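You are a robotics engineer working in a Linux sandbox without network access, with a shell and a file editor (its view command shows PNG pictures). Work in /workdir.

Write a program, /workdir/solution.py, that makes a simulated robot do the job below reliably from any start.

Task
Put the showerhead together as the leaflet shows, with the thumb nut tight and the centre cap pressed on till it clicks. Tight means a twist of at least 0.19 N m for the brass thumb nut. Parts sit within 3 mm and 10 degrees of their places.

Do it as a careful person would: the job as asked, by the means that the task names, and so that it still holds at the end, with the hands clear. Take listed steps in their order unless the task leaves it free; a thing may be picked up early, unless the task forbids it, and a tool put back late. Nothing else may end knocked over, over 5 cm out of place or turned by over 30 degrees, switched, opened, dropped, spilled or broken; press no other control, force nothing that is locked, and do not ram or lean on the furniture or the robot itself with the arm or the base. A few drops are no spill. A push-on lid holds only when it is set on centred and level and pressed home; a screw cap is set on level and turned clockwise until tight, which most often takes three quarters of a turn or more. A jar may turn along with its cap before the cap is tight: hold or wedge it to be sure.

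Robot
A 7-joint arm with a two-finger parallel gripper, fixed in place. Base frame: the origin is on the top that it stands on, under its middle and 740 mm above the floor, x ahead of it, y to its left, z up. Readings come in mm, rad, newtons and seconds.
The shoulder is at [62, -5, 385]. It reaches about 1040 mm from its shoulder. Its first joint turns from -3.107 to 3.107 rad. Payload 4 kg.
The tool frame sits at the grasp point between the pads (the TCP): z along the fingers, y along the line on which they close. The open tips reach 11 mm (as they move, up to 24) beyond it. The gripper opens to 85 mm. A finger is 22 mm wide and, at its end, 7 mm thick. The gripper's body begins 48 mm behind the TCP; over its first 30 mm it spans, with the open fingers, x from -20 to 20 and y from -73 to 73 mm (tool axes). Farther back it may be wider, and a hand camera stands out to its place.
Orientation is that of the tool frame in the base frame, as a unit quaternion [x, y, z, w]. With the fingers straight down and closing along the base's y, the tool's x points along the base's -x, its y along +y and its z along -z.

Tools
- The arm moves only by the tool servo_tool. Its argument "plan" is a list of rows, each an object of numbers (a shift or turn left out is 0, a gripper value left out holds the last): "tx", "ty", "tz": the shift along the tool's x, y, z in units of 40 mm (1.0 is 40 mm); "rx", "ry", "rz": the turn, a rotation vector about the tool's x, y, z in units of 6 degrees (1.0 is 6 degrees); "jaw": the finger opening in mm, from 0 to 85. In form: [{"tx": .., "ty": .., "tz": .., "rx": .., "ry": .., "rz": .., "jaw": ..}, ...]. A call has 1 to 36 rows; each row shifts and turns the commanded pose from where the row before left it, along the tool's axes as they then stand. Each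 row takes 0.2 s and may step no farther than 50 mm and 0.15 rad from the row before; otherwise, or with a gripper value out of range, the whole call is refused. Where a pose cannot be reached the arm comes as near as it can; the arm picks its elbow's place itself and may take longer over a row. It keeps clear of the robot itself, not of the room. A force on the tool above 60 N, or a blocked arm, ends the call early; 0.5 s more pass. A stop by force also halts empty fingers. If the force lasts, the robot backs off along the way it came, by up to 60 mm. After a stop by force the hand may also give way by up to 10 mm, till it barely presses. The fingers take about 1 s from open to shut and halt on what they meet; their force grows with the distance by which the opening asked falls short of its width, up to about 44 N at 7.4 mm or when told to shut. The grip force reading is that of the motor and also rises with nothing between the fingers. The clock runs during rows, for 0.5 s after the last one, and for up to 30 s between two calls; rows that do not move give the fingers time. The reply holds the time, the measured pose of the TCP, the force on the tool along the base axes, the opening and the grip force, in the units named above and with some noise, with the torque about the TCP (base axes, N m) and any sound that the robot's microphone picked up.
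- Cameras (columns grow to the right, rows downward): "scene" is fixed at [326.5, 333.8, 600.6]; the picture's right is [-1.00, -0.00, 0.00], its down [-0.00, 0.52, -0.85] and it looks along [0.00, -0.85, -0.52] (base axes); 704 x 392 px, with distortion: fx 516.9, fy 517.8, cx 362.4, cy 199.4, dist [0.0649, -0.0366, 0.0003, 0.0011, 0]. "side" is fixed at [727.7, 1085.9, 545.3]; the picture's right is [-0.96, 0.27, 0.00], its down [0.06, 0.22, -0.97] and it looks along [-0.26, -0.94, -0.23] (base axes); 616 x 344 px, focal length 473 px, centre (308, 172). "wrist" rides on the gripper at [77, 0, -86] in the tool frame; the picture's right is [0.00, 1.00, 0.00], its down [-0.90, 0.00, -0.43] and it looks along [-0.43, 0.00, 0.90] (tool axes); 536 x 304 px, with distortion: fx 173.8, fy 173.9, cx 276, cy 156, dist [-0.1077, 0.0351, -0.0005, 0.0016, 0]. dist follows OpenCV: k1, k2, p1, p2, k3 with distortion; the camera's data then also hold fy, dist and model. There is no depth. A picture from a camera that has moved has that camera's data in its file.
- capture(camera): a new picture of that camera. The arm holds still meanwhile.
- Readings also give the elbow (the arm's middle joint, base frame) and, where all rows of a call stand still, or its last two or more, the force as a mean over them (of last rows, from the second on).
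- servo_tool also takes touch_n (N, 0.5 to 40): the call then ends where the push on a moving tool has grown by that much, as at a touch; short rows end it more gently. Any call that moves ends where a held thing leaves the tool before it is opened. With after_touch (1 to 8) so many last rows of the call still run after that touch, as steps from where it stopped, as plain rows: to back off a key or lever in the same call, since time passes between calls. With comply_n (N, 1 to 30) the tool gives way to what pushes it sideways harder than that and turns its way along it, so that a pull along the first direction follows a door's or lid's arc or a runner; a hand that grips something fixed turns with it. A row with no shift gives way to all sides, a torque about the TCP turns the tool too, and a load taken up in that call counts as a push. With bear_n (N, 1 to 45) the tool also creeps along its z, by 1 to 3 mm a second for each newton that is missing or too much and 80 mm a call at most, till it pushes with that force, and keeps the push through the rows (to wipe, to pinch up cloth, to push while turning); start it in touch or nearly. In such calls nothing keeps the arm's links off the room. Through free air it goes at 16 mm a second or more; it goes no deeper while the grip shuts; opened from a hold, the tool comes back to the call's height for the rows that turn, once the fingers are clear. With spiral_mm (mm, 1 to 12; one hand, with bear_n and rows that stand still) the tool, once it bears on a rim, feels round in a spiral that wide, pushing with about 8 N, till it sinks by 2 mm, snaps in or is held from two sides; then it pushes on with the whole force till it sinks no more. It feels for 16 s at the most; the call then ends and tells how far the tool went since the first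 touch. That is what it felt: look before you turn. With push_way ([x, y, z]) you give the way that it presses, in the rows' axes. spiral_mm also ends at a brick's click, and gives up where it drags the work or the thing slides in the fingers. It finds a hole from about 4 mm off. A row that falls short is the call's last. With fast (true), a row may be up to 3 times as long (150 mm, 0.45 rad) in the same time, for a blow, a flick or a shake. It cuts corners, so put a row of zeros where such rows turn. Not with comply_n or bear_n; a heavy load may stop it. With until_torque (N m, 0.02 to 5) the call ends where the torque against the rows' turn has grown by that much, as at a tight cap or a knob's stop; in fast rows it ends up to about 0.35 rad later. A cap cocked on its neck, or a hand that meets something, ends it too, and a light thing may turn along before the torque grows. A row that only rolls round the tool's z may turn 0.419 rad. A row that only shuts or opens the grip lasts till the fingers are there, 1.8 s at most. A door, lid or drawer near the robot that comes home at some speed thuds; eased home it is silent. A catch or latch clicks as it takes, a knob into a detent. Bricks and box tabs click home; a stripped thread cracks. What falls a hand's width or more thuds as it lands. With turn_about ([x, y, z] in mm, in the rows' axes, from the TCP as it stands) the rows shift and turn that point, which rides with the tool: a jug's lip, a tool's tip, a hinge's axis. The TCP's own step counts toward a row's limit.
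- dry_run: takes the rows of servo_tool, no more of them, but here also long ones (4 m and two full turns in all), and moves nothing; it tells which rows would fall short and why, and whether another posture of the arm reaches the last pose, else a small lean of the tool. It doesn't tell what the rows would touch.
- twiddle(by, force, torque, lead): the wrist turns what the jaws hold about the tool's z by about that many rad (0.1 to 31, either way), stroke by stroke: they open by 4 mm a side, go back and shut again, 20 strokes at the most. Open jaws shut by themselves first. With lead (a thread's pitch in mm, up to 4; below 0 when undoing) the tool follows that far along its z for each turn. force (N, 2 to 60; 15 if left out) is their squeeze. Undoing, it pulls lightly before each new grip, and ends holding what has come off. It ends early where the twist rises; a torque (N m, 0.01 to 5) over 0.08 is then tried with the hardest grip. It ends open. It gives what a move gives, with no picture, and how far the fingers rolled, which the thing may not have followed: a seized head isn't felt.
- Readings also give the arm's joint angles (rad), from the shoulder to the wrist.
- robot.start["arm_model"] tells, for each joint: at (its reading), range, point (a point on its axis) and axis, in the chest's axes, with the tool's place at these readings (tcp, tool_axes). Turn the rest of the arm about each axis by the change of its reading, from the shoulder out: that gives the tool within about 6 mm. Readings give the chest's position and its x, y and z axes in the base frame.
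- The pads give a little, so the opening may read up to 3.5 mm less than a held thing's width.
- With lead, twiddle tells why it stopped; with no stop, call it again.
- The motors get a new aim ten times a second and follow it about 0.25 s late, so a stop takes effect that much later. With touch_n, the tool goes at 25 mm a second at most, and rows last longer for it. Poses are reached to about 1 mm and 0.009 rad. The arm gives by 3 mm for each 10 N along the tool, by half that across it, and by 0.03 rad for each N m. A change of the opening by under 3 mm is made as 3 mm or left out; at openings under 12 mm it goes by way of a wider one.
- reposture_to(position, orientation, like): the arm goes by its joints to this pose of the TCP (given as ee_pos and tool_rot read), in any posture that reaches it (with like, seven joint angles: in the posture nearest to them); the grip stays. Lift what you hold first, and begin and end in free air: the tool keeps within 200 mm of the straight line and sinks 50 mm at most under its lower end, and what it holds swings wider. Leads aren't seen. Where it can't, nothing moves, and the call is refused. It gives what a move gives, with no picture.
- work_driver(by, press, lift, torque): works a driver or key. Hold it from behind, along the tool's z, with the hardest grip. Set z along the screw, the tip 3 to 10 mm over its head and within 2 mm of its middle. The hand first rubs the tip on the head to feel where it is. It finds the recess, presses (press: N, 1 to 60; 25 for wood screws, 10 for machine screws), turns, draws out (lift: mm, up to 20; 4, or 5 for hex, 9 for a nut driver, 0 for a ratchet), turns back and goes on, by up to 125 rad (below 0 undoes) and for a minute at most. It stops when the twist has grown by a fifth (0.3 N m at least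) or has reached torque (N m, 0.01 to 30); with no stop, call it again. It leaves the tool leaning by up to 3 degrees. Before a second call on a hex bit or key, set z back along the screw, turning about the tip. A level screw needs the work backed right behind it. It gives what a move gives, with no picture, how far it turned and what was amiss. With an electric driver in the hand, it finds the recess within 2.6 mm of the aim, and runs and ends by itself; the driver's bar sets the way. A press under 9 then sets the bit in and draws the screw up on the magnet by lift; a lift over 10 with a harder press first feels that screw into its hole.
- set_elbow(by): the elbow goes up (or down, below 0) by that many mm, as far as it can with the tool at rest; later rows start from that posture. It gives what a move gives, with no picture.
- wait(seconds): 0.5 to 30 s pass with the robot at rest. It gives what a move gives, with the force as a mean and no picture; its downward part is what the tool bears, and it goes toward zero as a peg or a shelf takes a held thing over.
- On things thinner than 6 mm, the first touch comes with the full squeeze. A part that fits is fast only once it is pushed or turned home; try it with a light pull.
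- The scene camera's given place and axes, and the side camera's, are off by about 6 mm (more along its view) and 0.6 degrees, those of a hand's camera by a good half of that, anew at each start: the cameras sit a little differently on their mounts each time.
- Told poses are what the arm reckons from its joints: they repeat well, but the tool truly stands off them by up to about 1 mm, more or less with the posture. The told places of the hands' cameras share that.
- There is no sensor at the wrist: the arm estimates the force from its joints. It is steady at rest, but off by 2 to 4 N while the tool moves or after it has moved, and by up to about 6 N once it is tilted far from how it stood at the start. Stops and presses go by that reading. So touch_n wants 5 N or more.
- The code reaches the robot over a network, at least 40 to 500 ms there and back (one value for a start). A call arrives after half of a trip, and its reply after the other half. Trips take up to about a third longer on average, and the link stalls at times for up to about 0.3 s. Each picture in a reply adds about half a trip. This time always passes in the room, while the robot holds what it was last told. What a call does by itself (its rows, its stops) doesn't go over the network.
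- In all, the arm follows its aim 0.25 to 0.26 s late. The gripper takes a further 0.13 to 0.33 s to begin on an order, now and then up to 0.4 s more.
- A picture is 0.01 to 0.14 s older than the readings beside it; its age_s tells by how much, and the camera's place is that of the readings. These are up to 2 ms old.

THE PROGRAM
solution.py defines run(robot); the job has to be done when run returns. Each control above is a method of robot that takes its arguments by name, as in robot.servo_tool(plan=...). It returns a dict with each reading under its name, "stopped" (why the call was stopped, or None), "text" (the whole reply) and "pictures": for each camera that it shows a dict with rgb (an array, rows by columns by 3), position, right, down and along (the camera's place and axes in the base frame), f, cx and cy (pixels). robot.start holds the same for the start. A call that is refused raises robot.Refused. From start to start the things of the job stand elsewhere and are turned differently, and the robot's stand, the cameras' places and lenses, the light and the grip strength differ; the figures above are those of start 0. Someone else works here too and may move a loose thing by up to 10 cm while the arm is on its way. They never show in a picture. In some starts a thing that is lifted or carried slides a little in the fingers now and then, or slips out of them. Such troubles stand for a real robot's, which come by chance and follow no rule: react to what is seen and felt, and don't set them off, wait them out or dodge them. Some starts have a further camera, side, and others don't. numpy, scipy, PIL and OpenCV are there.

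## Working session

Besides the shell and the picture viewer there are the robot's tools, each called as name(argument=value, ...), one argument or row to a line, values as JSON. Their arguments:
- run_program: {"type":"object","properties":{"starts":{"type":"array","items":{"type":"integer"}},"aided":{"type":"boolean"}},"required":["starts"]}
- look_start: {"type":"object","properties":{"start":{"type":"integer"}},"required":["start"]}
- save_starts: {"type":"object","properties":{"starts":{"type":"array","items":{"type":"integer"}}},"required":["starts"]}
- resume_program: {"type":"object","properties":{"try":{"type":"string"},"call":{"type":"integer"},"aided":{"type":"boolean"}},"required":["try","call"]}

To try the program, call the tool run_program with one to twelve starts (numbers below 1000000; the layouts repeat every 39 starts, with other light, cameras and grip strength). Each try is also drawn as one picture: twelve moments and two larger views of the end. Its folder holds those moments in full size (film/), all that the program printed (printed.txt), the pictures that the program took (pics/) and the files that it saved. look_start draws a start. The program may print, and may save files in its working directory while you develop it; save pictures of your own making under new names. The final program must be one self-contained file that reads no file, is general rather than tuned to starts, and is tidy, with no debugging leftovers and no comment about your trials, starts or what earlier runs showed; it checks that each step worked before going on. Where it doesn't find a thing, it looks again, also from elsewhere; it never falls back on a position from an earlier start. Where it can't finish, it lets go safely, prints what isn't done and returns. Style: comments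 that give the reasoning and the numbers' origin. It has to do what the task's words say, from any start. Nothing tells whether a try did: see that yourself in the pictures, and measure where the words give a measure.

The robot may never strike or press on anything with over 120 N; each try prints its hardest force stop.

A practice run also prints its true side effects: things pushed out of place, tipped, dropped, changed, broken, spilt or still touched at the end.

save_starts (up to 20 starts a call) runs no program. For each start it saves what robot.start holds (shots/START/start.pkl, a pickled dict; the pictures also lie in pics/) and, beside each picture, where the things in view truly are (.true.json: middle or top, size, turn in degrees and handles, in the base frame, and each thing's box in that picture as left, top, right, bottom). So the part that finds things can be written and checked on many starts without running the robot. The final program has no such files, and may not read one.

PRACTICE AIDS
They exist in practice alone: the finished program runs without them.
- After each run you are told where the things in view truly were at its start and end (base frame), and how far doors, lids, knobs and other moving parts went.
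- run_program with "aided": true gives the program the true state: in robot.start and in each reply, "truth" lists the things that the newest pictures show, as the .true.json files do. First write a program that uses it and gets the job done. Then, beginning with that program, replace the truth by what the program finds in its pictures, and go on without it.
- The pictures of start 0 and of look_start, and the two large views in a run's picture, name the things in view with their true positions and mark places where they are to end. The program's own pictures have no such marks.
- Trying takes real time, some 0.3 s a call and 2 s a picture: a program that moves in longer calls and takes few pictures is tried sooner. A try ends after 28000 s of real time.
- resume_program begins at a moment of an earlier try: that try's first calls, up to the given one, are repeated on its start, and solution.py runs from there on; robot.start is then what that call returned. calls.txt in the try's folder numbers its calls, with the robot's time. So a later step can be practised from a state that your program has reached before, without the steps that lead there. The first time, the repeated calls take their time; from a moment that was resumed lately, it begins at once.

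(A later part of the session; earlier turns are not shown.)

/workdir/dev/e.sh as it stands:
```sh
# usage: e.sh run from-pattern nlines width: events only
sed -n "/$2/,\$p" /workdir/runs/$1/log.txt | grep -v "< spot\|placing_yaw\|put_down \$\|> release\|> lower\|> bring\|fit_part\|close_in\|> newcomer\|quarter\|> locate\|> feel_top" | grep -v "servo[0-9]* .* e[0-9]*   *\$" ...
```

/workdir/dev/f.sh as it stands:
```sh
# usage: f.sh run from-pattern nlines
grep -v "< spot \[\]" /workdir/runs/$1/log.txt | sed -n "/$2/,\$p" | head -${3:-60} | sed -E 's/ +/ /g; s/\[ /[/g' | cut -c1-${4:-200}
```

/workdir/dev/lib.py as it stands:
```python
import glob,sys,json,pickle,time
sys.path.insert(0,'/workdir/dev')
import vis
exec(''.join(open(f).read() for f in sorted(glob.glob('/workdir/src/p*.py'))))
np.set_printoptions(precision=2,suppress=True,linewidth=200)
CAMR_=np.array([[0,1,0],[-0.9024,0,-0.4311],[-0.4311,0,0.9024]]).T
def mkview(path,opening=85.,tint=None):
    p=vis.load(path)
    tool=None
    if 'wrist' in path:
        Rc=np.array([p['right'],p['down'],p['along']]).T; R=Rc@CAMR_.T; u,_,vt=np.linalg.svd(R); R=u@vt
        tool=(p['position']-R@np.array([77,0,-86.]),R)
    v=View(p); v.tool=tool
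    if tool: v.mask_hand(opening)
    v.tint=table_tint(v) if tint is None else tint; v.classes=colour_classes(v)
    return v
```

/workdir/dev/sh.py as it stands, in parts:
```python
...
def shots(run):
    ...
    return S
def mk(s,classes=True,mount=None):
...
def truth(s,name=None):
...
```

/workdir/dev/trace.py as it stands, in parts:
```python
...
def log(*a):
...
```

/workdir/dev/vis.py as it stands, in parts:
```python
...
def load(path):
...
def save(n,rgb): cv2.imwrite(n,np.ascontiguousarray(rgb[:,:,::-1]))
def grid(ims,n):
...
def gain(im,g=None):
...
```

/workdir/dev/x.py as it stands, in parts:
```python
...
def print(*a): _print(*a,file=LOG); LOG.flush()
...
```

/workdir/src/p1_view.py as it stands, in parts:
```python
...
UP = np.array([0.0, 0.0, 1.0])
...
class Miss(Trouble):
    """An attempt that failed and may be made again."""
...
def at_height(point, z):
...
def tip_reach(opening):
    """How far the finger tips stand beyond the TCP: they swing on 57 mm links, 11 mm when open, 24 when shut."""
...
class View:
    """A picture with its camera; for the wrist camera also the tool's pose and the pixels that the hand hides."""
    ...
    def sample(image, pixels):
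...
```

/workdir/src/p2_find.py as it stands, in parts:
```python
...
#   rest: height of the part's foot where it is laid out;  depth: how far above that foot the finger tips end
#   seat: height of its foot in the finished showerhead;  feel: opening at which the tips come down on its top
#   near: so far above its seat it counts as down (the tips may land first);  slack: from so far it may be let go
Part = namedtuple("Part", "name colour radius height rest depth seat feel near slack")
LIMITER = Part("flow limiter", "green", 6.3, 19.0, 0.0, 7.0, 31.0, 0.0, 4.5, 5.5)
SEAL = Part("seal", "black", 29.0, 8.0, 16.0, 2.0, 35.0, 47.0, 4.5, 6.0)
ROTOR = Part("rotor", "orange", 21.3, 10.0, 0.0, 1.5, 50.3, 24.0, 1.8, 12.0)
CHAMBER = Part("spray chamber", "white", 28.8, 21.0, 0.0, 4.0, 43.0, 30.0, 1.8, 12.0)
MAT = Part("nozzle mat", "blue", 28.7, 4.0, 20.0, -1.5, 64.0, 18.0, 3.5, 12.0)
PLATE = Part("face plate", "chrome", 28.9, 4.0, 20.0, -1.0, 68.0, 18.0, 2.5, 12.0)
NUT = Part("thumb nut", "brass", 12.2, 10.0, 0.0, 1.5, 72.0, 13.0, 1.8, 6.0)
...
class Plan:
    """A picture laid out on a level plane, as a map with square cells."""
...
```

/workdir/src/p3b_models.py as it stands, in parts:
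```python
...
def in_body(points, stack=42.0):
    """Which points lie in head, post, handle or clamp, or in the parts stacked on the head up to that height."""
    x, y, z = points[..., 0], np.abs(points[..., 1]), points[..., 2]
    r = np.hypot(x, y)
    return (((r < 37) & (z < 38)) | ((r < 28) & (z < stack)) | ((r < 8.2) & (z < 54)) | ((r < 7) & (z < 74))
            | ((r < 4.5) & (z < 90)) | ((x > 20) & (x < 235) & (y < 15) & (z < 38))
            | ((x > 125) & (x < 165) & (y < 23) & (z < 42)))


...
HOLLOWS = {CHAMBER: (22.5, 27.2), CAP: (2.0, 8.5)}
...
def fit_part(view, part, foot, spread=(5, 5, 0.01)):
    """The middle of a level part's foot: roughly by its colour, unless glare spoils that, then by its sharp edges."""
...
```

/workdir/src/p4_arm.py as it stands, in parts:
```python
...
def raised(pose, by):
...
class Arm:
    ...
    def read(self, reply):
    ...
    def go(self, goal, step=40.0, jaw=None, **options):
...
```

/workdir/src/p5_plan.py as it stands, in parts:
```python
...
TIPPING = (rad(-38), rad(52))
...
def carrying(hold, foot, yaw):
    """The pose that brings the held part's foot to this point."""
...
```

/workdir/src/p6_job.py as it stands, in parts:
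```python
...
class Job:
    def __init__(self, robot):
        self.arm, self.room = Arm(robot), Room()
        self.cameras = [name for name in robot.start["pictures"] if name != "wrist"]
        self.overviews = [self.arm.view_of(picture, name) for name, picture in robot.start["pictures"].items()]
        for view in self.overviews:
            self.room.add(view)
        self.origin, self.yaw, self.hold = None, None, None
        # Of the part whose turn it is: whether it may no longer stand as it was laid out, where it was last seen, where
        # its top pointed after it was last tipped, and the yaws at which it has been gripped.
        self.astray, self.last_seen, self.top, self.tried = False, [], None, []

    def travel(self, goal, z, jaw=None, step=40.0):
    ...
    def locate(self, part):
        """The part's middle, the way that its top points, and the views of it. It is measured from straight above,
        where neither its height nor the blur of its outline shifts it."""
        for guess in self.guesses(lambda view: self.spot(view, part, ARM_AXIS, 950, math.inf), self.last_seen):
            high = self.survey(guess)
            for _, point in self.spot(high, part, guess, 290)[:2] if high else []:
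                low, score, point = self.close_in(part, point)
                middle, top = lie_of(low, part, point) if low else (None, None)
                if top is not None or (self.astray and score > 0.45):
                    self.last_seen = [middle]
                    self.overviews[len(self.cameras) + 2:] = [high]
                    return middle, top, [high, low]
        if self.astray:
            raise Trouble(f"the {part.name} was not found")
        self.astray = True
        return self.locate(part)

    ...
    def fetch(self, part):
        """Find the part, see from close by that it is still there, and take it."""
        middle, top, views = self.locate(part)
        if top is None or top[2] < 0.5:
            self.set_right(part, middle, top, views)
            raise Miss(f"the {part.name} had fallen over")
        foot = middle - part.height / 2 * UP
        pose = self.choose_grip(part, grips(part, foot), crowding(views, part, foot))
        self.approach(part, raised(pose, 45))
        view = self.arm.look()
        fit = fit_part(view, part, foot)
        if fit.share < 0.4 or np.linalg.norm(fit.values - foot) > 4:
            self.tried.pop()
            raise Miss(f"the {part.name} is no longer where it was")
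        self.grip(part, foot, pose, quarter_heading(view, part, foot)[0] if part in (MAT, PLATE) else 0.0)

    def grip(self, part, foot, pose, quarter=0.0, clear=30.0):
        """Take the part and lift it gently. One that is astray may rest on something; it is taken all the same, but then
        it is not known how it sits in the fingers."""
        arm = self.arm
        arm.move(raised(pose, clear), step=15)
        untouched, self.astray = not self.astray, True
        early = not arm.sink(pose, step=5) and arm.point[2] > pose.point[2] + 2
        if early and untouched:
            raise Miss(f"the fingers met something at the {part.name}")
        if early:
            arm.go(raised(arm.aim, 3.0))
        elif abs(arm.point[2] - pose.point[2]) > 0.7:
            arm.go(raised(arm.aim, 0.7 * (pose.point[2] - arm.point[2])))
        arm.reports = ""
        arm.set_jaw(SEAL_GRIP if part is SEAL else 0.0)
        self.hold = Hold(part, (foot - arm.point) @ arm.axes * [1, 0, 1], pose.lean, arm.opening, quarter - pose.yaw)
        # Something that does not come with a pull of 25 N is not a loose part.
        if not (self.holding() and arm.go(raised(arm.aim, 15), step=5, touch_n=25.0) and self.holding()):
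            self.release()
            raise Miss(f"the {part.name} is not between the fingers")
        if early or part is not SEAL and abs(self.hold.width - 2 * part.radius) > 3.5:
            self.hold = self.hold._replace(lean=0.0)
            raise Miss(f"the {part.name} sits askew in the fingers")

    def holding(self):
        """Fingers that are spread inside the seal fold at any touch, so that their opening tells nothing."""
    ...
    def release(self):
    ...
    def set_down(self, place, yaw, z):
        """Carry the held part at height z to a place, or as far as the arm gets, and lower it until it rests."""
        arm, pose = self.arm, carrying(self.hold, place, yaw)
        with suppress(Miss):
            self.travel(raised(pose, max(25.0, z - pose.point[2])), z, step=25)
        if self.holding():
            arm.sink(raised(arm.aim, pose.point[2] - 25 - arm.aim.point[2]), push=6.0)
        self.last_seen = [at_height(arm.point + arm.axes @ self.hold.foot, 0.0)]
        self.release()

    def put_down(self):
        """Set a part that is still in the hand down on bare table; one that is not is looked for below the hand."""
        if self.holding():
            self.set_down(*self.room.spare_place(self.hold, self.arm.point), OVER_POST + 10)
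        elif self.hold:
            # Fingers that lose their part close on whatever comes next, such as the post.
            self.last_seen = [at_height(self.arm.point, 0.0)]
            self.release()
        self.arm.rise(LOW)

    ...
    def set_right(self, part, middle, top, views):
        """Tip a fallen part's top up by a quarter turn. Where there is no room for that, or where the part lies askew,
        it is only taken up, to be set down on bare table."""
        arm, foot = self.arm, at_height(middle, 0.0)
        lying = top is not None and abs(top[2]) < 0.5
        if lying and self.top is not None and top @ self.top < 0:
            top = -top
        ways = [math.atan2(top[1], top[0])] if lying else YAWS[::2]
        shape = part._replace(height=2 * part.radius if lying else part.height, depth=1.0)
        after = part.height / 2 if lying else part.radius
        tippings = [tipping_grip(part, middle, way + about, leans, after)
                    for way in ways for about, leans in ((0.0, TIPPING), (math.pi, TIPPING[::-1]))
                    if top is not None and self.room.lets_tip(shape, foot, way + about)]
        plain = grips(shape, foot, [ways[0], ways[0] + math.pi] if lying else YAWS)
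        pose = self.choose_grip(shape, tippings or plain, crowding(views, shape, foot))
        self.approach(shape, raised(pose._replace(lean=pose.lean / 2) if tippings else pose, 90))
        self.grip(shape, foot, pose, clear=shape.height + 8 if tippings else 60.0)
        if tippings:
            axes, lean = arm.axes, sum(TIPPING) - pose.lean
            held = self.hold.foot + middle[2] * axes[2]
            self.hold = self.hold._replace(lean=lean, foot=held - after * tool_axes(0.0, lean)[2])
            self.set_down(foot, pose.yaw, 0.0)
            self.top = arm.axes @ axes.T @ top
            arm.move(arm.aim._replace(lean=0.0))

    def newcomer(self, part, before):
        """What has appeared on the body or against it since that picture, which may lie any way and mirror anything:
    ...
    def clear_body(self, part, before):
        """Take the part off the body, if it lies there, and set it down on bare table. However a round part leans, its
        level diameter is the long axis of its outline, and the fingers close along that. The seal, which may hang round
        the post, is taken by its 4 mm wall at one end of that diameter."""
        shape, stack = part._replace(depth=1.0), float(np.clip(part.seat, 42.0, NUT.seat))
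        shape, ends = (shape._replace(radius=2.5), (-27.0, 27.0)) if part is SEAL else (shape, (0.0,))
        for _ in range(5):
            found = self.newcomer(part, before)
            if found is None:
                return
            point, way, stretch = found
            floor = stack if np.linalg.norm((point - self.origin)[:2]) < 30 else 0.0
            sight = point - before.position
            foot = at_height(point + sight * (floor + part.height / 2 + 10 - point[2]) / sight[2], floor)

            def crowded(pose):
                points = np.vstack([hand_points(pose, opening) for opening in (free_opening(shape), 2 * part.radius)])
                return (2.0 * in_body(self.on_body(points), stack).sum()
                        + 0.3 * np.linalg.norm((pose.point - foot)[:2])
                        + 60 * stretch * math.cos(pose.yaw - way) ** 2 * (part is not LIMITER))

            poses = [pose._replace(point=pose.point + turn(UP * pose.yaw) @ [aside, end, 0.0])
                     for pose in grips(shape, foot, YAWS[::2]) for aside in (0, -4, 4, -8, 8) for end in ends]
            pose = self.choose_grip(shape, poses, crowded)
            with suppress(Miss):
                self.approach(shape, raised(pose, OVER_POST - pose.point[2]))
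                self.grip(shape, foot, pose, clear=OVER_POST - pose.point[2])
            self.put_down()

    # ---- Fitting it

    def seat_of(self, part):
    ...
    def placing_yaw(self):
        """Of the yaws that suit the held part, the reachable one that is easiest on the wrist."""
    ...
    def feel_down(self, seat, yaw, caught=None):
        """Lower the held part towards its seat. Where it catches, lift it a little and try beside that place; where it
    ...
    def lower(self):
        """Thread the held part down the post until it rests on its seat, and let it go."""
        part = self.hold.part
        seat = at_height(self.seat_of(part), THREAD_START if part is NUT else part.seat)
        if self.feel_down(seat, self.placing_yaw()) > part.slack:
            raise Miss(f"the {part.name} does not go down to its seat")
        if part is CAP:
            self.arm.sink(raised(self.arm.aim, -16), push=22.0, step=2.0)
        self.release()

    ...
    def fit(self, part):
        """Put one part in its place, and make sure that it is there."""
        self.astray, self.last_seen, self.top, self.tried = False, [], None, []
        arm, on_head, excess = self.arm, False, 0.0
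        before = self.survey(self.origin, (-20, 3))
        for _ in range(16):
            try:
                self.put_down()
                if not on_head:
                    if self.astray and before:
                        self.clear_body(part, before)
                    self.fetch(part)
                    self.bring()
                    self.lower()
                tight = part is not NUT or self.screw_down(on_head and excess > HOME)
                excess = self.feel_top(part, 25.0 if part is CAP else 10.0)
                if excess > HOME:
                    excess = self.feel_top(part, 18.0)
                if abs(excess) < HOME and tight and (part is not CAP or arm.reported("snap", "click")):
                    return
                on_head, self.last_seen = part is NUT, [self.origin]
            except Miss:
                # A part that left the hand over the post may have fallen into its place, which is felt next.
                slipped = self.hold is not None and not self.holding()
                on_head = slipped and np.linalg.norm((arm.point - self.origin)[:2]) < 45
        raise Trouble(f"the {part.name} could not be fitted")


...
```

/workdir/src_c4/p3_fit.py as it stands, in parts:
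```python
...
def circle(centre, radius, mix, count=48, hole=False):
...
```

```bash
cd /workdir; python3 dev/s.py 036 | sed -E 's/ top[-+][01]\.[0-9]//g; s/G(-?[0-9]*) (1[3-6]|3[0-5])\.[0-9]/G\1/g' | cut -c1-1500; cat > dev/nut.sh <<'EOF'
for r in /workdir/runs/$1*; do if grep -aq "until_torque" $r/log.txt 2>/dev/null; then echo -n "$(basename $r) g=$(grep -a until_torque $r/log.txt | head -1 | sed -E 's/.* g ([0-9.]*).*/\1/') "; grep -a "until_torque" $r/log.txt | sed -E "s/.*until_torque': ([0-9.]*)\}(.*)/\2/; s/.*stopped in row /R/; s/: the .*//; s/^[^R].*$/-/; s/^$/-/" | tr '\n' ' ' | cut -c1-300; echo; fi; done
EOF
sh dev/nut.sh 036
```

```text
== 036_start10 The showerhead is put together.
   limi: G 32.6 | seal: G 36.7 | roto: G 49.9 | cham: G 45.7 45.9 43.1 | mat: G4 64.4 | plat: G16 69.4 | nut: G 79.4 screwT | cap: G <snap> 82.9 82.8
== 036_start11 The showerhead is put together.
   limi: G 31.4 | seal: G 36.7 | roto: G 49.9 | cham: G-4 42.8 | mat: G 63.8 | plat: G 68.9 | nut: G 79.4 screwT | cap: G <snap> 83.0 78.7
== 036_start15 The showerhead is put together.
   limi: G 32.8 | seal: G 37.2 | roto: G 69.0 69.6 59.2 52.7 52.9 50.8 | cham: G 43.0 | mat: G 64.0 | plat: G12 69.1 | nut: G 79.3 screwT | cap: G <snap> 83.0 78.9
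== 036_start16 The showerhead is put together.
   limi: G 31.8 | seal: G 44.6 40.6 40.5 40.4 40.3 40.7 40.6 40.7 40.5 40.6 | roto: G !rotor is no longer where it was! G 50.0 | cham: G 43.1 | mat: G 64.2 | plat: G4 67.9 | nut: G LEFT#211 ! tool)! G G G G G 0.2 G 73.3 screwT | cap: G-4 84.2 <snap> 83.2
== 036_start17 Stopped: the face plate could not be fitted. Not fitted: face plate, thumb nut, centre cap.
   limi: G 32.3 | seal: G 37.3 | roto: G !rotor is no longer where it was! G 50.2 | cham: G 43.0 | mat: G4 65.4 | plat: G20 69.3 top-4.5 G 68.0 68.0 G 68.0 G 68.0 G 68.0 G 68.0 c c c c c c G 11.0 !face plate sits askew in fingers! 0.1 G 68.0 G 68.0 G 68.0 G 68.0 G 68.0 G 12.0 !face plate sits askew in fingers! 0.5 G 68.0 G 68.0 G 68.0 68.1 G 68.1 G 68.0 c c c c c c G 11.8 !face plate sits askew in fingers! 0.2 G 68.0 68.1 G 68.0 G 68.0 G 68.0 G 68.0 c c G 11.7 !face plate sits askew in fingers! 0.0 G 68.0 G 68.0 G 68.0 68.1 G 68.0 G 68.0 G 11.6 !face plate sits askew in fingers! <thud> LEFT#692 G 68.0 G 68.0 G 68.0 G 68.0 G 68.0 68.1 c c G 12.1 !face plate sits askew in fingers! 0.1 G 68.0 G 68.0 G 68.1 68.1 G 68.0 G 68.0 G 11.5 !face plate sits askew in fingers! 0.0 G 68.0 68.1 G 68.0 G 68.0 G 68.0 G 68.0 c c G 11.8 !face plate sits askew in fingers! 0.1 G 68.0 68.0 G 68.0 G 68.0 68.1 G 68.0 G 68.1 G 11.2 !face plate sits askew in fingers! 0.0 G 68.0 68.1 G 68.0 68.1 G 68.0 G 68.0 G 68.0 G 11.9 !face plate sits askew in fingers! 0.0 G 68.0 68.1 G 68.0 G 68.0 G 68.0 68.1 G 68.0 G 11.1 !face plate sits askew in fingers! -0.1 G 68.0 68.3 G 68.0 G 68.0 G 68.0 G 68.0 c c G 12.4 !face plate sits askew in fingers! 0.2 G 68.0 G 68.0 G 68.0 68.1 G 68.0 G 68.0 G 11.7 !face plate sits askew in fingers! 0.0 G 68.0 68.1 G 68.0 68.1 G 68.0 G 68.0 68.1 G 68.0 c c G 11.7 !face plate sits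 askew in fingers! <thud> LEFT#1547 G 68.0 G 68.0 G 68.0 G 68.0 G 68.0 G 11.4 !face plate sits askew in f
== 036_start18 The showerhead is put together.
   limi: G 32.8 | seal: G 37.2 | roto: G !rotor is no longer where it was! G 50.0 | cham: G 43.2 | mat: G4 64.6 | plat: G16 69.0 | nut: G 79.6 screwT | cap: G 84.4 <snap> 82.9
== 036_start30 The showerhead is put together.
   limi: G 31.7 | seal: G 36.5 | roto: G 50.1 | cham: G 43.2 | mat: G 69.2 69.4 69.0 69.5 63.8 | plat: G 68.0 | nut: G16 79.2 screwT | cap: G16 <snap> 83.1 80.1
== 036_start33 The showerhead is put together.
   limi: G 32.4 | seal: G 36.8 | roto: G4 49.9 | cham: G !spray chamber is no longer where it was! G 42.7 | mat: G12 69.3 69.9 64.2 | plat: G24 69.6 | nut: G 79.4 screwT | cap: G <snap> 82.8 82.8
== 036_start34 The showerhead is put together.
   limi: G 31.9 | seal: G 37.2 | roto: G16 49.3 | cham: G 52.3 52.9 43.0 | mat: G 69.3 69.7 69.3 69.8 69.6 70.0 64.6 | plat: G 69.6 | nut: G 79.3 screwT | cap: G-4 <snap> 83.1 83.0
== 036_start36 The showerhead is put together.
   limi: G20 31.9 | seal: G 36.9 | roto: G 50.2 | cham: G 43.0 | mat: G 64.3 | plat: G12 68.1 | nut: G 79.3 screwT | cap: G <thud> LEFT#320 ! tool)! G <snap> 82.9 82.6
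== 036_start8 The showerhead is put together.
   limi: G4 31.6 | seal: G 37.6 | roto: G4 70.6 71.1 50.1 | cham: G 42.9 | mat: G4 64.0 | plat: G16 68.0 | nut: G 79.3 screwT | cap: G <snap> 82.9 82.8
== 036_start9 The showerhead is put together.
   limi: G 33.0 | seal: G 36.5 | roto: G 70.7 71.0 50.0 | cham: G-16 <thud> LEFT#111 ! tool)! G-20 43.5 | mat: G 68.9 69.0 63.4 | plat: G4 69.2 | nut: G 79.6 screwT | cap: G <snap> 82.9 79.9
036_start10 g=38.2 - R14 - - - - - R27 - - - R16 R3 R2 R2 

036_start11 g=25.0 - R6 - - - - - - - R22 - R30 R8 R3 R3 

036_start15 g=20.6 - - - - - - - - R28 - R28 R3 R3 R4 

036_start16 g=43.7 - R35 - - - - - R3 - - - - R10 - R3 - - R23 - R21 

036_start18 g=31.4 R10 - - - - - - - - - - R3 R3 R7 

036_start30 g=21.6 - - - - - - - - - - R23 R3 R5 R6 

036_start33 g=39.8 R25 - - R10 R24 - - - - - - R30 R7 R3 R3 

036_start34 g=34.6 - - - - - - - - - - R14 R11 R2 R2 R3 

036_start36 g=38.5 - - - - - - - - - - R17 R3 R3 R3 

036_start8 g=32.0 - - R36 - - - R8 - - - - R13 R10 R2 R2 R2 

036_start9 g=21.1 - - - - - - - R22 - - R36 - R18 R7 R7 
```

```bash
cd /workdir; sh dev/e.sh 036_start17 "> fit nozzle" 44 170
```

```text
> fit nozzle mat 
 #125 shot26 wrist truth [426. -637. 20.] yaw 133.0 tilt 0
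 > fetch nozzle mat 
 #127 shot27 wrist truth [426. -637. 20.] yaw 133.0 tilt 0
 #129 shot28 wrist truth [426. -637. 20.] yaw 133.0 tilt 0
 < locate [[426.11 -635.19 22. ],[0. 0. 1.],[view,view]]
 < choose_grip P([425.07 -634.32 37.89],-40,4)
 #132 shot29 wrist truth [426. -637. 20.] yaw 133.0 tilt 0
 > grip nozzle mat [426.11 -635.19 20. ] P([425.07 -634.32 37.89],-40,4) 0.76 
 #134 t205 servo6 [424.97 -634.22 38.68] w 70.8 g 0.0 T8 
 #137 t209 servo3 [424.87 -634.12 53.28] w 58.0 g 40.8 T25 foot 35.9
 > feel_down [318.36 -458.23 64. ] 11.29 
 #141 t216 servo11 [317.87 -456.42 82.78] w 58.0 g 40.7 T16 ["row 11: touch] foot 65.4
 < feel_down 1.40
 #146 t226 servo13 [318.37 -457.72 91.88] w 17.9 g 0.0 T10 ["row 13: touch] 
 < feel_top -0.41
> fit face plate 
 #150 shot30 wrist truth [456. -709. 20.] yaw 98.0 tilt 0
 > fetch face plate 
 #152 shot31 wrist truth [456. -709. 20.] yaw 98.0 tilt 0
 #154 shot32 wrist truth [456. -709. 20.] yaw 98.0 tilt 0
 < locate [[456.28 -707.21 22. ],[0. 0. 1.],[view,view]]
 < choose_grip P([452.97 -701.48 37.18],-60,20)
 #157 shot33 wrist truth [456. -709. 20.] yaw 98.0 tilt 0
 > grip face plate [456.28 -707.21 20. ] P([452.97 -701.48 37.18],-60,20) 0.15 
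 #159 t244 servo6 [453.15 -702.1 37.65] w 71.1 g 0.0 T8 
 #161 t247 servo3 [452.55 -701.1 52.55] w 58.0 g 40.3 T25 foot 35.0
 > feel_down [318.36 -458.23 68. ] 11.54 
 #165 t254 servo10 [314.65 -452.5 86.85] w 58.0 g 40.2 T8 ["row 10: touch] foot 69.3
 < feel_down 1.27
 #170 t263 servo12 [318.55 -457.8 91.85] w 17.6 g 0.6 T10 ["row 12: touch] 
 < feel_top -4.45
 > clear_body face plate view 
 #175 shot34 wrist truth [318. -459. 64.] yaw 98.0 tilt 0
 < newcomer [[318.88 -455.98 25. ],0.10,0.32]
 < choose_grip P([318.16 -455.9 88.34],-100,0)
 > grip face plate [318.16 -455.9 68. ] P([318.16 -455.9 88.34],-100,0) {'clear': np.float64(41.66001537279243)}
 #179 t276 servo9 [318.25 -455.9 88.75] w 71.1 g 0.0 T8 
 #181 t279 servo3 [318.25 -456.6 92.15] w 11.5 g 40.7 T25 foot 68.0
 ! grip Miss('the face plate sits askew in the fingers')
 > set_down [-70. -400. 0.] -0.14 140.00 
 #182 t281 servo2 [318.25 -456.6 92.15] w 11.5 g 40.9 ['stops so far: 1', 'row 2: the arm was blocked (hand on something outside); c=m'] 
 #183 t282 servo24 [318.25 -456.6 92.15] w 11.2 g 40.0 T6 ['stops so far: 1', "row 2: touch] foot 68.0
 #184 t284 servo3 [318.05 -456.5 92.05] w 68.0 g 0.0 ['stops so far: 1'] 
```

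```bash
cd /workdir; sh dev/e.sh 036_start16 "> fit thumb" 62 170 | grep -v until_torque
```

```text
> fit thumb nut 
 #199 shot34 wrist truth [62. -290. 0.] yaw -121.0 tilt 0
 > fetch thumb nut 
 #201 shot35 wrist truth [62. -290. 0.] yaw -121.0 tilt 0
 #203 shot36 wrist truth [62. -290. 0.] yaw -121.0 tilt 0
 < locate [[61.82 -290.81 5. ],[0. 0. 1.],[view,view]]
 < choose_grip P([61.82 -290.81 25.49],-110,0)
 #206 shot37 wrist truth [62. -290. 0.] yaw -121.0 tilt 0
 > grip thumb nut [61.82 -290.81 -0. ] P([61.82 -290.81 25.49],-110,0) 0.00 
 #208 t348 servo6 [61.84 -290.98 25.21] w 37.6 g 0.1 T8 
 #210 t351 servo3 [61.94 -290.38 40.31] w 25.6 g 43.3 T25 foot 14.8
 #211 t353 servo3 [61.84 -290.58 123.91] w 0.0 g 15.6 ['row 3: the held thing left the tool; c=m'] 
 ! bring Miss('the arm was stopped (row 3: the held thing left the tool; the commanded pose is now the measured one)')
 > clear_body thumb nut view 
 #217 shot38 wrist truth [130. -344. 0.] yaw -127.0 tilt 180
 < newcomer [[135.4 -347.1 25. ],-0.56,0.06]
 < choose_grip P([132.4 -346.01 24.99],-160,0)
 > grip thumb nut [132.4 -346.01 0. ] P([132.4 -346.01 24.99],-160,0) {'clear': np.float64(105.00634956187774)}
 #221 t374 servo21 [132.94 -345.98 30.52] w 37.6 g 0.1 T8 ["row 21: touch] 
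 ! grip Miss('the thumb nut is not between the fingers')
 #230 shot39 wrist truth [132. -348. 0.] yaw -127.0 tilt 180
 < newcomer [[137.85 -352.29 25. ],-1.13,0.18]
 < choose_grip P([134.92 -351.33 24.99],-20,0)
 > grip thumb nut [134.92 -351.33 0. ] P([134.92 -351.33 24.99],-20,0) {'clear': np.float64(105.00634956187774)}
 #234 t398 servo21 [135.04 -351.47 30.42] w 37.6 g 0.0 T8 ["row 21: touch] 
 ! grip Miss('the thumb nut is not between the fingers')
 #243 shot40 wrist truth [131. -349. 0.] yaw -126.0 tilt 180
 < newcomer [[136.9 -353.66 25. ],-1.25,0.14]
 < choose_grip P([133.94 -352.74 24.99],-60,0)
 > grip thumb nut [133.94 -352.74 0. ] P([133.94 -352.74 24.99],-60,0) {'clear': np.float64(105.00634956187774)}
 #247 t420 servo22 [134.04 -353.17 30.31] w 37.9 g 0.0 T8 ["row 22: touch] 
 ! grip Miss('the thumb nut is not between the fingers')
 #256 shot41 wrist 
 < newcomer [[133.5 -355.98 25. ],-1.39,0.13]
 < choose_grip P([130.45 -355.12 24.99],-150,0)
 > grip thumb nut [130.45 -355.12 0. ] P([130.45 -355.12 24.99],-150,0) {'clear': np.float64(105.00634956187774)}
 #260 t444 servo21 [130.64 -355.38 30.32] w 37.6 g 0.0 T8 ["row 21: touch] 
 ! grip Miss('the thumb nut is not between the fingers')
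 #269 shot42 wrist truth [121. -340. 0.] yaw -127.0 tilt 180
 < newcomer [[127.14 -343.42 25. ],-0.45,0.05]
 < choose_grip P([123.91 -342.22 24.99],-100,0)
 > grip thumb nut [123.91 -342.22 0. ] P([123.91 -342.22 24.99],-100,0) {'clear': np.float64(105.00634956187774)}
 #273 t468 servo22 [123.94 -342.49 24.33] w 37.6 g 0.0 T8 
 #275 t471 servo3 [123.84 -342.69 39.63] w 25.9 g 43.7 T25 foot 14.9
 > set_down [-100. -340. 0.] -3.49 140.00 
 #278 t483 servo35 [-100.16 -339.29 24.93] w 25.9 g 44.1 T6 ["row 31: touch] foot 0.2
 > fetch thumb nut 
 #285 shot43 wrist 
 #287 shot44 wrist 
 < locate [[-98.73 -339.11 5. ],[0. 0. 1.],[view,view]]
 < choose_grip P([-98.73 -339.11 25.49],165,0)
 #290 shot45 wrist 
 > grip thumb nut [-98.73 -339.11 0. ] P([-98.73 -339.11 25.49],165,0) 0.00 
 #292 t505 servo6 [-98.86 -339.18 25.03] w 37.2 g 0.1 T8 
 #294 t508 servo3 [-98.76 -339.28 41.03] w 25.9 g 43.4 T25 foot 15.6
 > feel_down [247.21 -389.55 79.1 ] 5.15 
 #298 t517 servo7 [247.34 -389.88 98.73] w 25.9 g 43.6 T8 foot 73.3
 < feel_down -5.80
 > screw_down False 
 #303 t527 servo8 [246.54 -389.58 99.33] w 38.9 g 0.0 T8 
```

```bash
cd /workdir; cat > dev/t42.py <<'EOF'
import pickle,sys
S=pickle.load(open(sys.argv[1]+'/shots.pkl','rb'))
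for k in range(int(sys.argv[3]),int(sys.argv[4])+1):
    s=S[k]; print(k,s['call'],[ (t['centre'],t['yaw'],t['tilt']) for t in s['truth'] or [] if sys.argv[2] in t['name']])
EOF
python3 dev/t42.py runs/036_start17 mat 29 36;  sh dev/f.sh 036_start17 "> feel_down .*64. " 22 170; python3 - <<'EOF'
exec(open('/workdir/dev/sh.py').read())
S=shots('/workdir/runs/036_start17')
vis.save('/workdir/dev/o.png',vis.grid([vis.gain(np.float32(S[k]['pic']['rgb'])) for k in (30,31,33,34)],2))
EOF
```

```text
29 132 [([426.0, -637.0, 25.0], 133.0, 0)]
30 150 [([317.0, -455.0, 88.0], 99.0, 47)]
31 152 [([317.0, -455.0, 88.0], 99.0, 47)]
32 154 [([317.0, -455.0, 88.0], 99.0, 47)]
33 157 [([317.0, -455.0, 88.0], 99.0, 47)]
34 175 [([258.0, -382.0, 5.0], -21.0, 180)]
35 190 [([258.0, -382.0, 5.0], -21.0, 180)]
36 203 [([258.0, -382.0, 5.0], -21.0, 180)]
 > feel_down [318.36 -458.23 64. ] 11.29 
 #140 t213 servo1 [317.07 -457.72 115.88] F [0.2 -0.8 -0.3] Tz 0.01 w 58.0 g 39.8 J3 0.08 J7 -0.14 e670 
 #141 t216 servo11 [317.87 -456.42 82.78] F [0. -0.2 2.1] Tz -0.15 w 58.0 g 40.7 J3 0.08 J7 -0.14 e650 {'touch_n': 16.0} ["stopped in row 11: touch; the commanded pose no
 < feel_down 1.40
 > release 
 #142 t218 servo3 [317.87 -456.42 82.78] F [0.4 -0.7 0.8] Tz -0.13 w 68.3 g 0.0 J3 0.08 J7 -0.14 e650 
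 #143 t219 servo3 [317.27 -457.02 97.58] F [0.9 -0.4 -2.2] Tz -0.27 w 68.3 g 0.1 J3 0.09 J7 -0.14 e659 
 #144 t220 servo2 [317.07 -457.02 129.58] F [1.1 -0.5 -1.6] Tz -0.13 w 68.3 g 0.0 J3 0.09 J7 -0.15 e678 
 > feel_top nozzle mat 10.00 
 #145 t223 servo12 [317.67 -458.22 129.38] F [0. -0.6 -0.8] Tz -0.15 w 17.9 g 0.0 J3 -0.29 J7 0.99 e661 
 #146 t226 servo13 [318.37 -457.72 91.88] F [-0.5 0.1 0.8] Tz 0.0 w 17.9 g 0.0 J3 -0.27 J7 0.98 e639 {'touch_n': 10.0} ["stopped in row 13: touch; the commanded pose now 
 #147 t227 servo2 [317.87 -457.32 134.98] F [1.3 -0.9 -0.2] Tz -0.19 w 17.9 g 0.1 J3 -0.29 J7 0.99 e664 
 < feel_top -0.41
> fit face plate 
 #148 t229 servo6 [317.97 -457.82 310.38] F [0.1 -0.6 -1. ] Tz -0.38 w 17.9 g 0.1 J3 -0.35 J7 1.07 e729 
 #149 t231 servo10 [280.77 -391.32 310.78] F [0.9 -1.3 -0.1] Tz -0.09 w 85.1 g 0.2 J3 -0.08 J7 -0.03 e768 
 #150 shot30 wrist truth [456. -709. 20.] yaw 98.0 tilt 0
 > put_down 
 > fetch face plate 
 > locate face plate 
 < spot [[1.00,[437.5 -712.5 22.8]],[0.50,[12.5 -512.5 22.8]]]
 < spot [[1.00,[462.5 -717.5 22.8]],[0.40,[880. -690. 22.8]]]
```

View /workdir/dev/o.png

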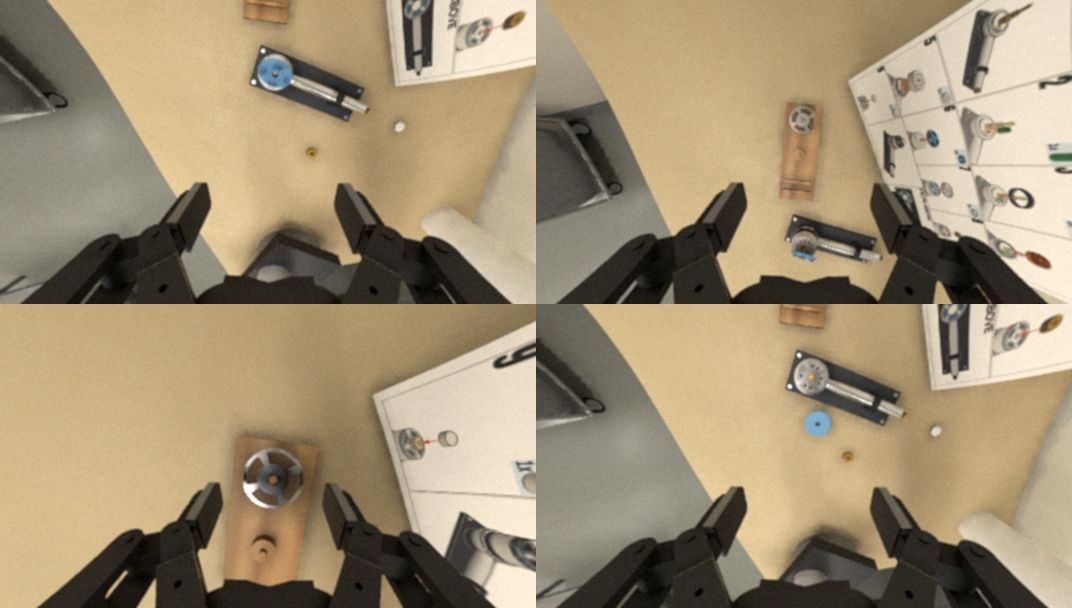

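```bash
cd /workdir; python3 - <<'EOF'
exec(open('/workdir/dev/sh.py').read())
ims=[]
for run,k,part in (('036_start17',29,MAT),('036_start17',33,PLATE),('036_start8',None,MAT)):
    S=shots('/workdir/runs/'+run)
    if k is None: k=[i for i,s in enumerate(S) if s['part']==part.name][3]
    s=S[k]; v=mk(s); f,t=truth(s); f=fit_part(v,part,f).values
    for z in (4,):
        plan=Plan(v,f,32,f[2]+z,0.125); im=vis.gain(View.sample(v.rgb,plan.pixels)).copy()
        for r in (10,15,20,25): cv2.circle(im,(256,256),int(r*8),(255,0,255),1)
        ims.append(im[:512,:512])
vis.save('/workdir/dev/o.png',vis.grid(ims,3))
EOF
```

```text
(no output)
```

View /workdir/dev/o.png

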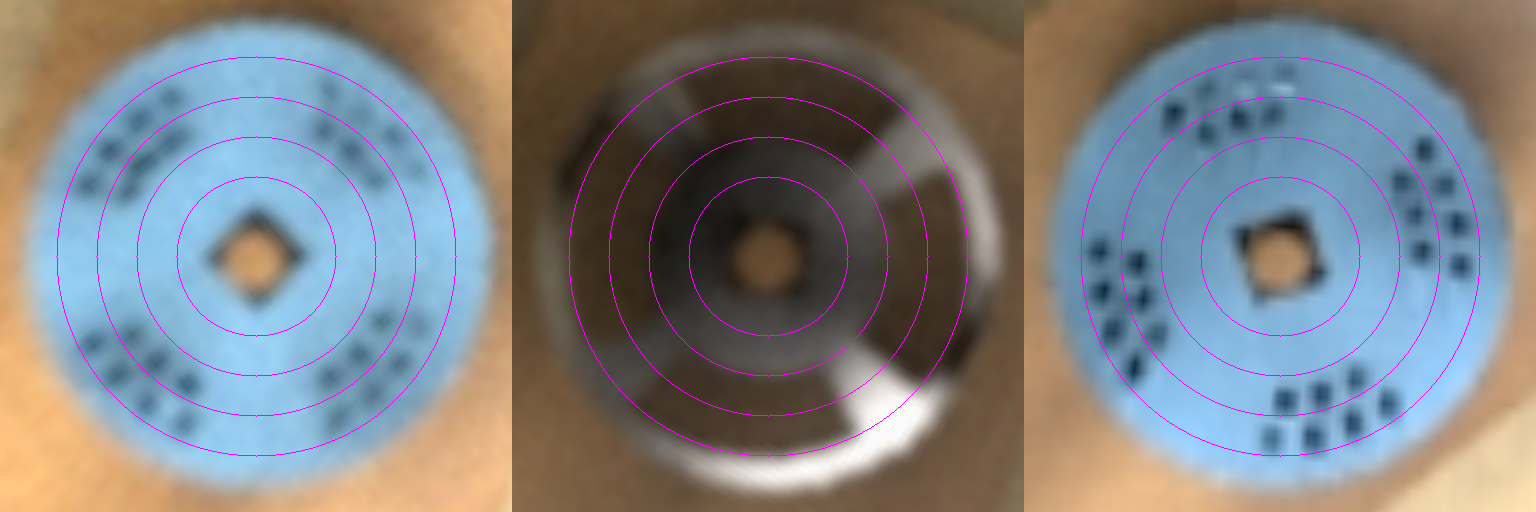

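```bash
cd /workdir; python3 - <<'EOF'
def sub(f,a,b):
    s=open(f).read(); assert s.count(a)==1,(f,a,s.count(a)); open(f,'w').write(s.replace(a,b))
P2,P3,P6='src/p2_find.py','src/p3b_models.py','src/p6_job.py'
sub(P2,'35.0, 47.0, 4.5, 6.0)','35.0, 47.0, 6.2, 7.0)')
sub(P2,'64.0, 18.0, 3.5','64.0, 13.0, 3.5')
sub(P2,'68.0, 18.0, 2.5','68.0, 13.0, 2.5')
sub(P2,'''feel: opening at which the tips come down on its top
''','''feel: opening at which the tips come down on its top
#   (on the mat they must keep clear of the nozzles, 16 mm from the middle, or they wedge there and lift it)
''')
sub(P3,'''    """Which points lie in head, post, handle or clamp, or in the parts stacked on the head up to that height."""''',
'''    """Which points lie in head, post, handle, clamp or cradle, or in the parts stacked on the head to that height."""''')
sub(P3,'''(y < 23) & (z < 42)))''','''(y < 23) & (z < 42)) | ((np.abs(x - 73) < 117) & (y < 39.5) & (z < 6)))''')
sub(P6,'''        # Of the part whose turn it is: whether it may no longer stand as it was laid out, where it was last seen, where
        # its top pointed after it was last tipped, and the yaws at which it has been gripped.
        self.astray, self.last_seen, self.top, self.tried = False, [], None, []
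''','''        self.begin_part()

    def begin_part(self):
        """Of the part whose turn it is: whether it may no longer stand as it was laid out, where it was last seen, where
        its top is thought to point (zero: unknown), and the yaws at which it has been gripped."""
        self.astray, self.last_seen, self.top, self.tried = False, [], np.zeros(3), []
''')
sub(P6,'''        self.astray, self.last_seen, self.top, self.tried = False, [], None, []
        arm, on_head''','''        self.begin_part()
        arm, on_head''')
sub(P6,'''(self.astray and score > 0.45)''','''(self.astray and score > (0.65 if part is PLATE else 0.45))''')
sub(P6,'''        middle, top, views = self.locate(part)
        if top is None or top[2] < 0.5:
''','''        middle, top, views = self.locate(part)
        # Only a standing cup shows which end is its top.
        if top is not None and top @ self.top < -0.5 and not (part in HOLLOWS and top[2]):
            top = -top
        if top is None or top[2] < 0.5:
''')
sub(P6,'''            arm.go(raised(arm.aim, 3.0))
''','''            arm.go(raised(arm.aim, 1.0 + tip_reach(2 * part.radius) - tip_reach(arm.opening)))
''')
sub(P6,'''        if not (self.holding() and arm.go(raised(arm.aim, 15), step=5, touch_n=25.0) and self.holding()):
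''','''        lifted = raised(arm.aim, 15)
        if self.holding():
            arm.go(lifted, step=5, touch_n=25.0)
        if not self.holding() or arm.point[2] < lifted.point[2] - 4:
''')
sub(P6,'''        arm, pose = self.arm, carrying(self.hold, place, yaw)
        with suppress(Miss):''','''        arm, pose, top = self.arm, carrying(self.hold, place, yaw), self.top @ self.arm.axes
        with suppress(Miss):''')
sub(P6,'''        self.last_seen = [at_height(arm.point + arm.axes @ self.hold.foot, 0.0)]
''','''        self.last_seen, self.top = [at_height(arm.point + arm.axes @ self.hold.foot, 0.0)], arm.axes @ top
''')
sub(P6,'''            self.last_seen = [at_height(self.arm.point, 0.0)]
            self.release()''','''            self.last_seen, self.top = [at_height(self.arm.point, 0.0)], np.zeros(3)
            self.release()''')
sub(P6,'''        lying = top is not None and abs(top[2]) < 0.5
        if lying and self.top is not None and top @ self.top < 0:
            top = -top
''','''        lying, self.top = top is not None and not top[2], np.zeros(3) if top is None else top
''')
sub(P6,'''            axes, lean = arm.axes, sum(TIPPING) - pose.lean
            held = self.hold.foot + middle[2] * axes[2]
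''','''            lean, held = sum(TIPPING) - pose.lean, self.hold.foot + middle[2] * arm.axes[2]
''')
sub(P6,'''            self.top = arm.axes @ axes.T @ top
''','')
sub(P6,'''        if self.feel_down(seat, self.placing_yaw()) > part.slack:
            raise Miss(f"the {part.name} does not go down to its seat")
''','''        gap = self.feel_down(seat, self.placing_yaw())
        if gap > part.slack:
            raise Miss(f"the {part.name} does not go down to its seat")
        if part is NUT and gap < -3:
            # The nut looks the same both ways, but only the right way up does it take the thread.
            self.top = -UP
            raise Miss("the thumb nut is upside down")
''')
sub(P6,'''        for _ in range(5):
            found = self.newcomer(part, before)
            if found is None:
                return
''','''        for _ in range(6):
            found = self.newcomer(part, before)
            if found is None:
                return True
''')
sub(P6,'''            self.put_down()

    # ---- Fitting it''','''            self.put_down()
        return False

    # ---- Fitting it''')
sub(P6,'''                    if self.astray and before:
                        self.clear_body(part, before)
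''','''                    if self.astray and before and not self.clear_body(part, before):
                        before = None
''')
EOF
sed -i 's/SEED, NDROP, WHICH, RANGE = .*/SEED, NDROP, WHICH, RANGE = 1, 1, PARTS, (3, 50)/' dev/x_drop.py; sh dev/b.sh dev/x_drop.py
```

```text
(no output)
```

run_program(
  starts=[0,4,21],
  aided=true,
)

```text
start 0: the program ran to its end; ended at 384 s after 243 calls; force stops 0; side effects: none; picture: runs/037_start0/film.png
truly, at the start (base frame, mm): green flow limiter middle [392.0, -426.0, 10.0], turned 19.0 degrees; black seal middle [331.0, -507.0, 20.0], turned 113.0 degrees; orange rotor middle [294.0, -393.0, 5.0], turned -46.0 degrees; white spray chamber middle [74.0, -309.0, 11.0], turned 171.0 degrees; blue nozzle mat middle [362.0, -579.0, 25.0], turned 133.0 degrees; chrome face plate middle [392.0, -651.0, 22.0], turned 98.0 degrees; brass thumb nut middle [200.0, -216.0, 5.0], turned -126.0 degrees; white centre cap middle [202.0, -302.0, 7.0], turned -97.0 degrees
truly, at the end (base frame, mm): green flow limiter middle [196.0, -427.0, 41.0], turned 98.0 degrees; black seal middle [227.0, -420.0, 43.0], turned -146.0 degrees; orange rotor middle [294.0, -393.0, 5.0], turned -46.0 degrees; white spray chamber middle [74.0, -309.0, 11.0], turned 171.0 degrees; blue nozzle mat middle [362.0, -579.0, 25.0], turned 133.0 degrees; chrome face plate middle [392.0, -651.0, 22.0], turned 98.0 degrees; brass thumb nut middle [200.0, -216.0, 5.0], turned -126.0 degrees; white centre cap middle [202.0, -302.0, 7.0], turned -97.0 degrees; oak peg board middle [362.0, -579.0, 13.0], turned 113.0 degrees; leaflet middle [-8.0, -686.0, 133.0], turned 119.0 degrees
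Stopped: the seal was not found. Not fitted: seal, rotor, spray chamber, nozzle mat, face plate, thumb nut, centre cap.

start 4: the program ran to its end; ended at 1712 s after 884 calls; force stops 0; side effects: none; picture: runs/037_start4/film.png
truly, at the start (base frame, mm): green flow limiter middle [293.0, -359.0, 10.0], turned -73.0 degrees; black seal middle [358.0, -602.0, 20.0], turned 120.0 degrees; orange rotor middle [489.0, -548.0, 5.0], turned 133.0 degrees; white spray chamber middle [388.0, -352.0, 11.0], turned 114.0 degrees; blue nozzle mat middle [397.0, -669.0, 25.0], turned 140.0 degrees; chrome face plate middle [436.0, -737.0, 22.0], turned 105.0 degrees; brass thumb nut middle [208.0, -365.0, 5.0], turned 54.0 degrees; white centre cap middle [114.0, -313.0, 7.0], turned 27.0 degrees; leaflet middle [35.0, -691.0, 133.0], turned 131.0 degrees
truly, at the end (base frame, mm): green flow limiter middle [303.0, -462.0, 41.0], turned -67.0 degrees; black seal middle [318.0, -460.0, 39.0], turned -96.0 degrees; orange rotor middle [319.0, -460.0, 55.0], turned 53.0 degrees; white spray chamber middle [318.0, -459.0, 54.0], turned 141.0 degrees; blue nozzle mat middle [-190.0, -311.0, 5.0], turned 11.0 degrees; chrome face plate middle [459.0, -750.0, 22.0], turned 110.0 degrees; brass thumb nut middle [208.0, -365.0, 5.0], turned 54.0 degrees; white centre cap middle [114.0, -313.0, 7.0], turned 27.0 degrees; oak peg board middle [415.0, -686.0, 13.0], turned 124.0 degrees; leaflet middle [35.0, -691.0, 133.0], turned 131.0 degrees
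Stopped: the nozzle mat could not be fitted. Not fitted: nozzle mat, face plate, thumb nut, centre cap.

start 21: the program ran to its end; ended at 1194 s after 717 calls; force stops 0; side effects: none; picture: runs/037_start21/film.png
truly, at the start (base frame, mm): green flow limiter middle [553.0, 26.0, 10.0], turned 73.0 degrees; black seal middle [571.0, -82.0, 20.0], turned -170.0 degrees; orange rotor middle [504.0, -256.0, 5.0], turned 64.0 degrees; white spray chamber middle [223.0, -127.0, 11.0], turned -177.0 degrees; blue nozzle mat middle [647.0, -69.0, 25.0], turned -150.0 degrees; chrome face plate middle [724.0, -55.0, 22.0], turned 175.0 degrees; brass thumb nut middle [205.0, -230.0, 5.0], turned 116.0 degrees; white centre cap middle [369.0, -18.0, 7.0], turned 160.0 degrees; leaflet middle [506.0, -432.0, 133.0], turned -175.0 degrees
truly, at the end (base frame, mm): green flow limiter middle [441.0, -113.0, 41.0], turned 41.0 degrees; black seal middle [450.0, -100.0, 39.0], turned -113.0 degrees; orange rotor middle [450.0, -100.0, 55.0], turned -180.0 degrees; white spray chamber middle [450.0, -100.0, 54.0], turned 61.0 degrees; blue nozzle mat middle [-9.0, -343.0, 5.0], turned 98.0 degrees; chrome face plate middle [727.0, -56.0, 22.0], turned 175.0 degrees; brass thumb nut middle [205.0, -230.0, 5.0], turned 116.0 degrees; white centre cap middle [369.0, -18.0, 7.0], turned 160.0 degrees; oak peg board middle [650.0, -69.0, 13.0], turned -170.0 degrees; leaflet middle [506.0, -432.0, 133.0], turned -175.0 degrees
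Stopped: the nozzle mat could not be fitted. Not fitted: nozzle mat, face plate, thumb nut, centre cap.
```

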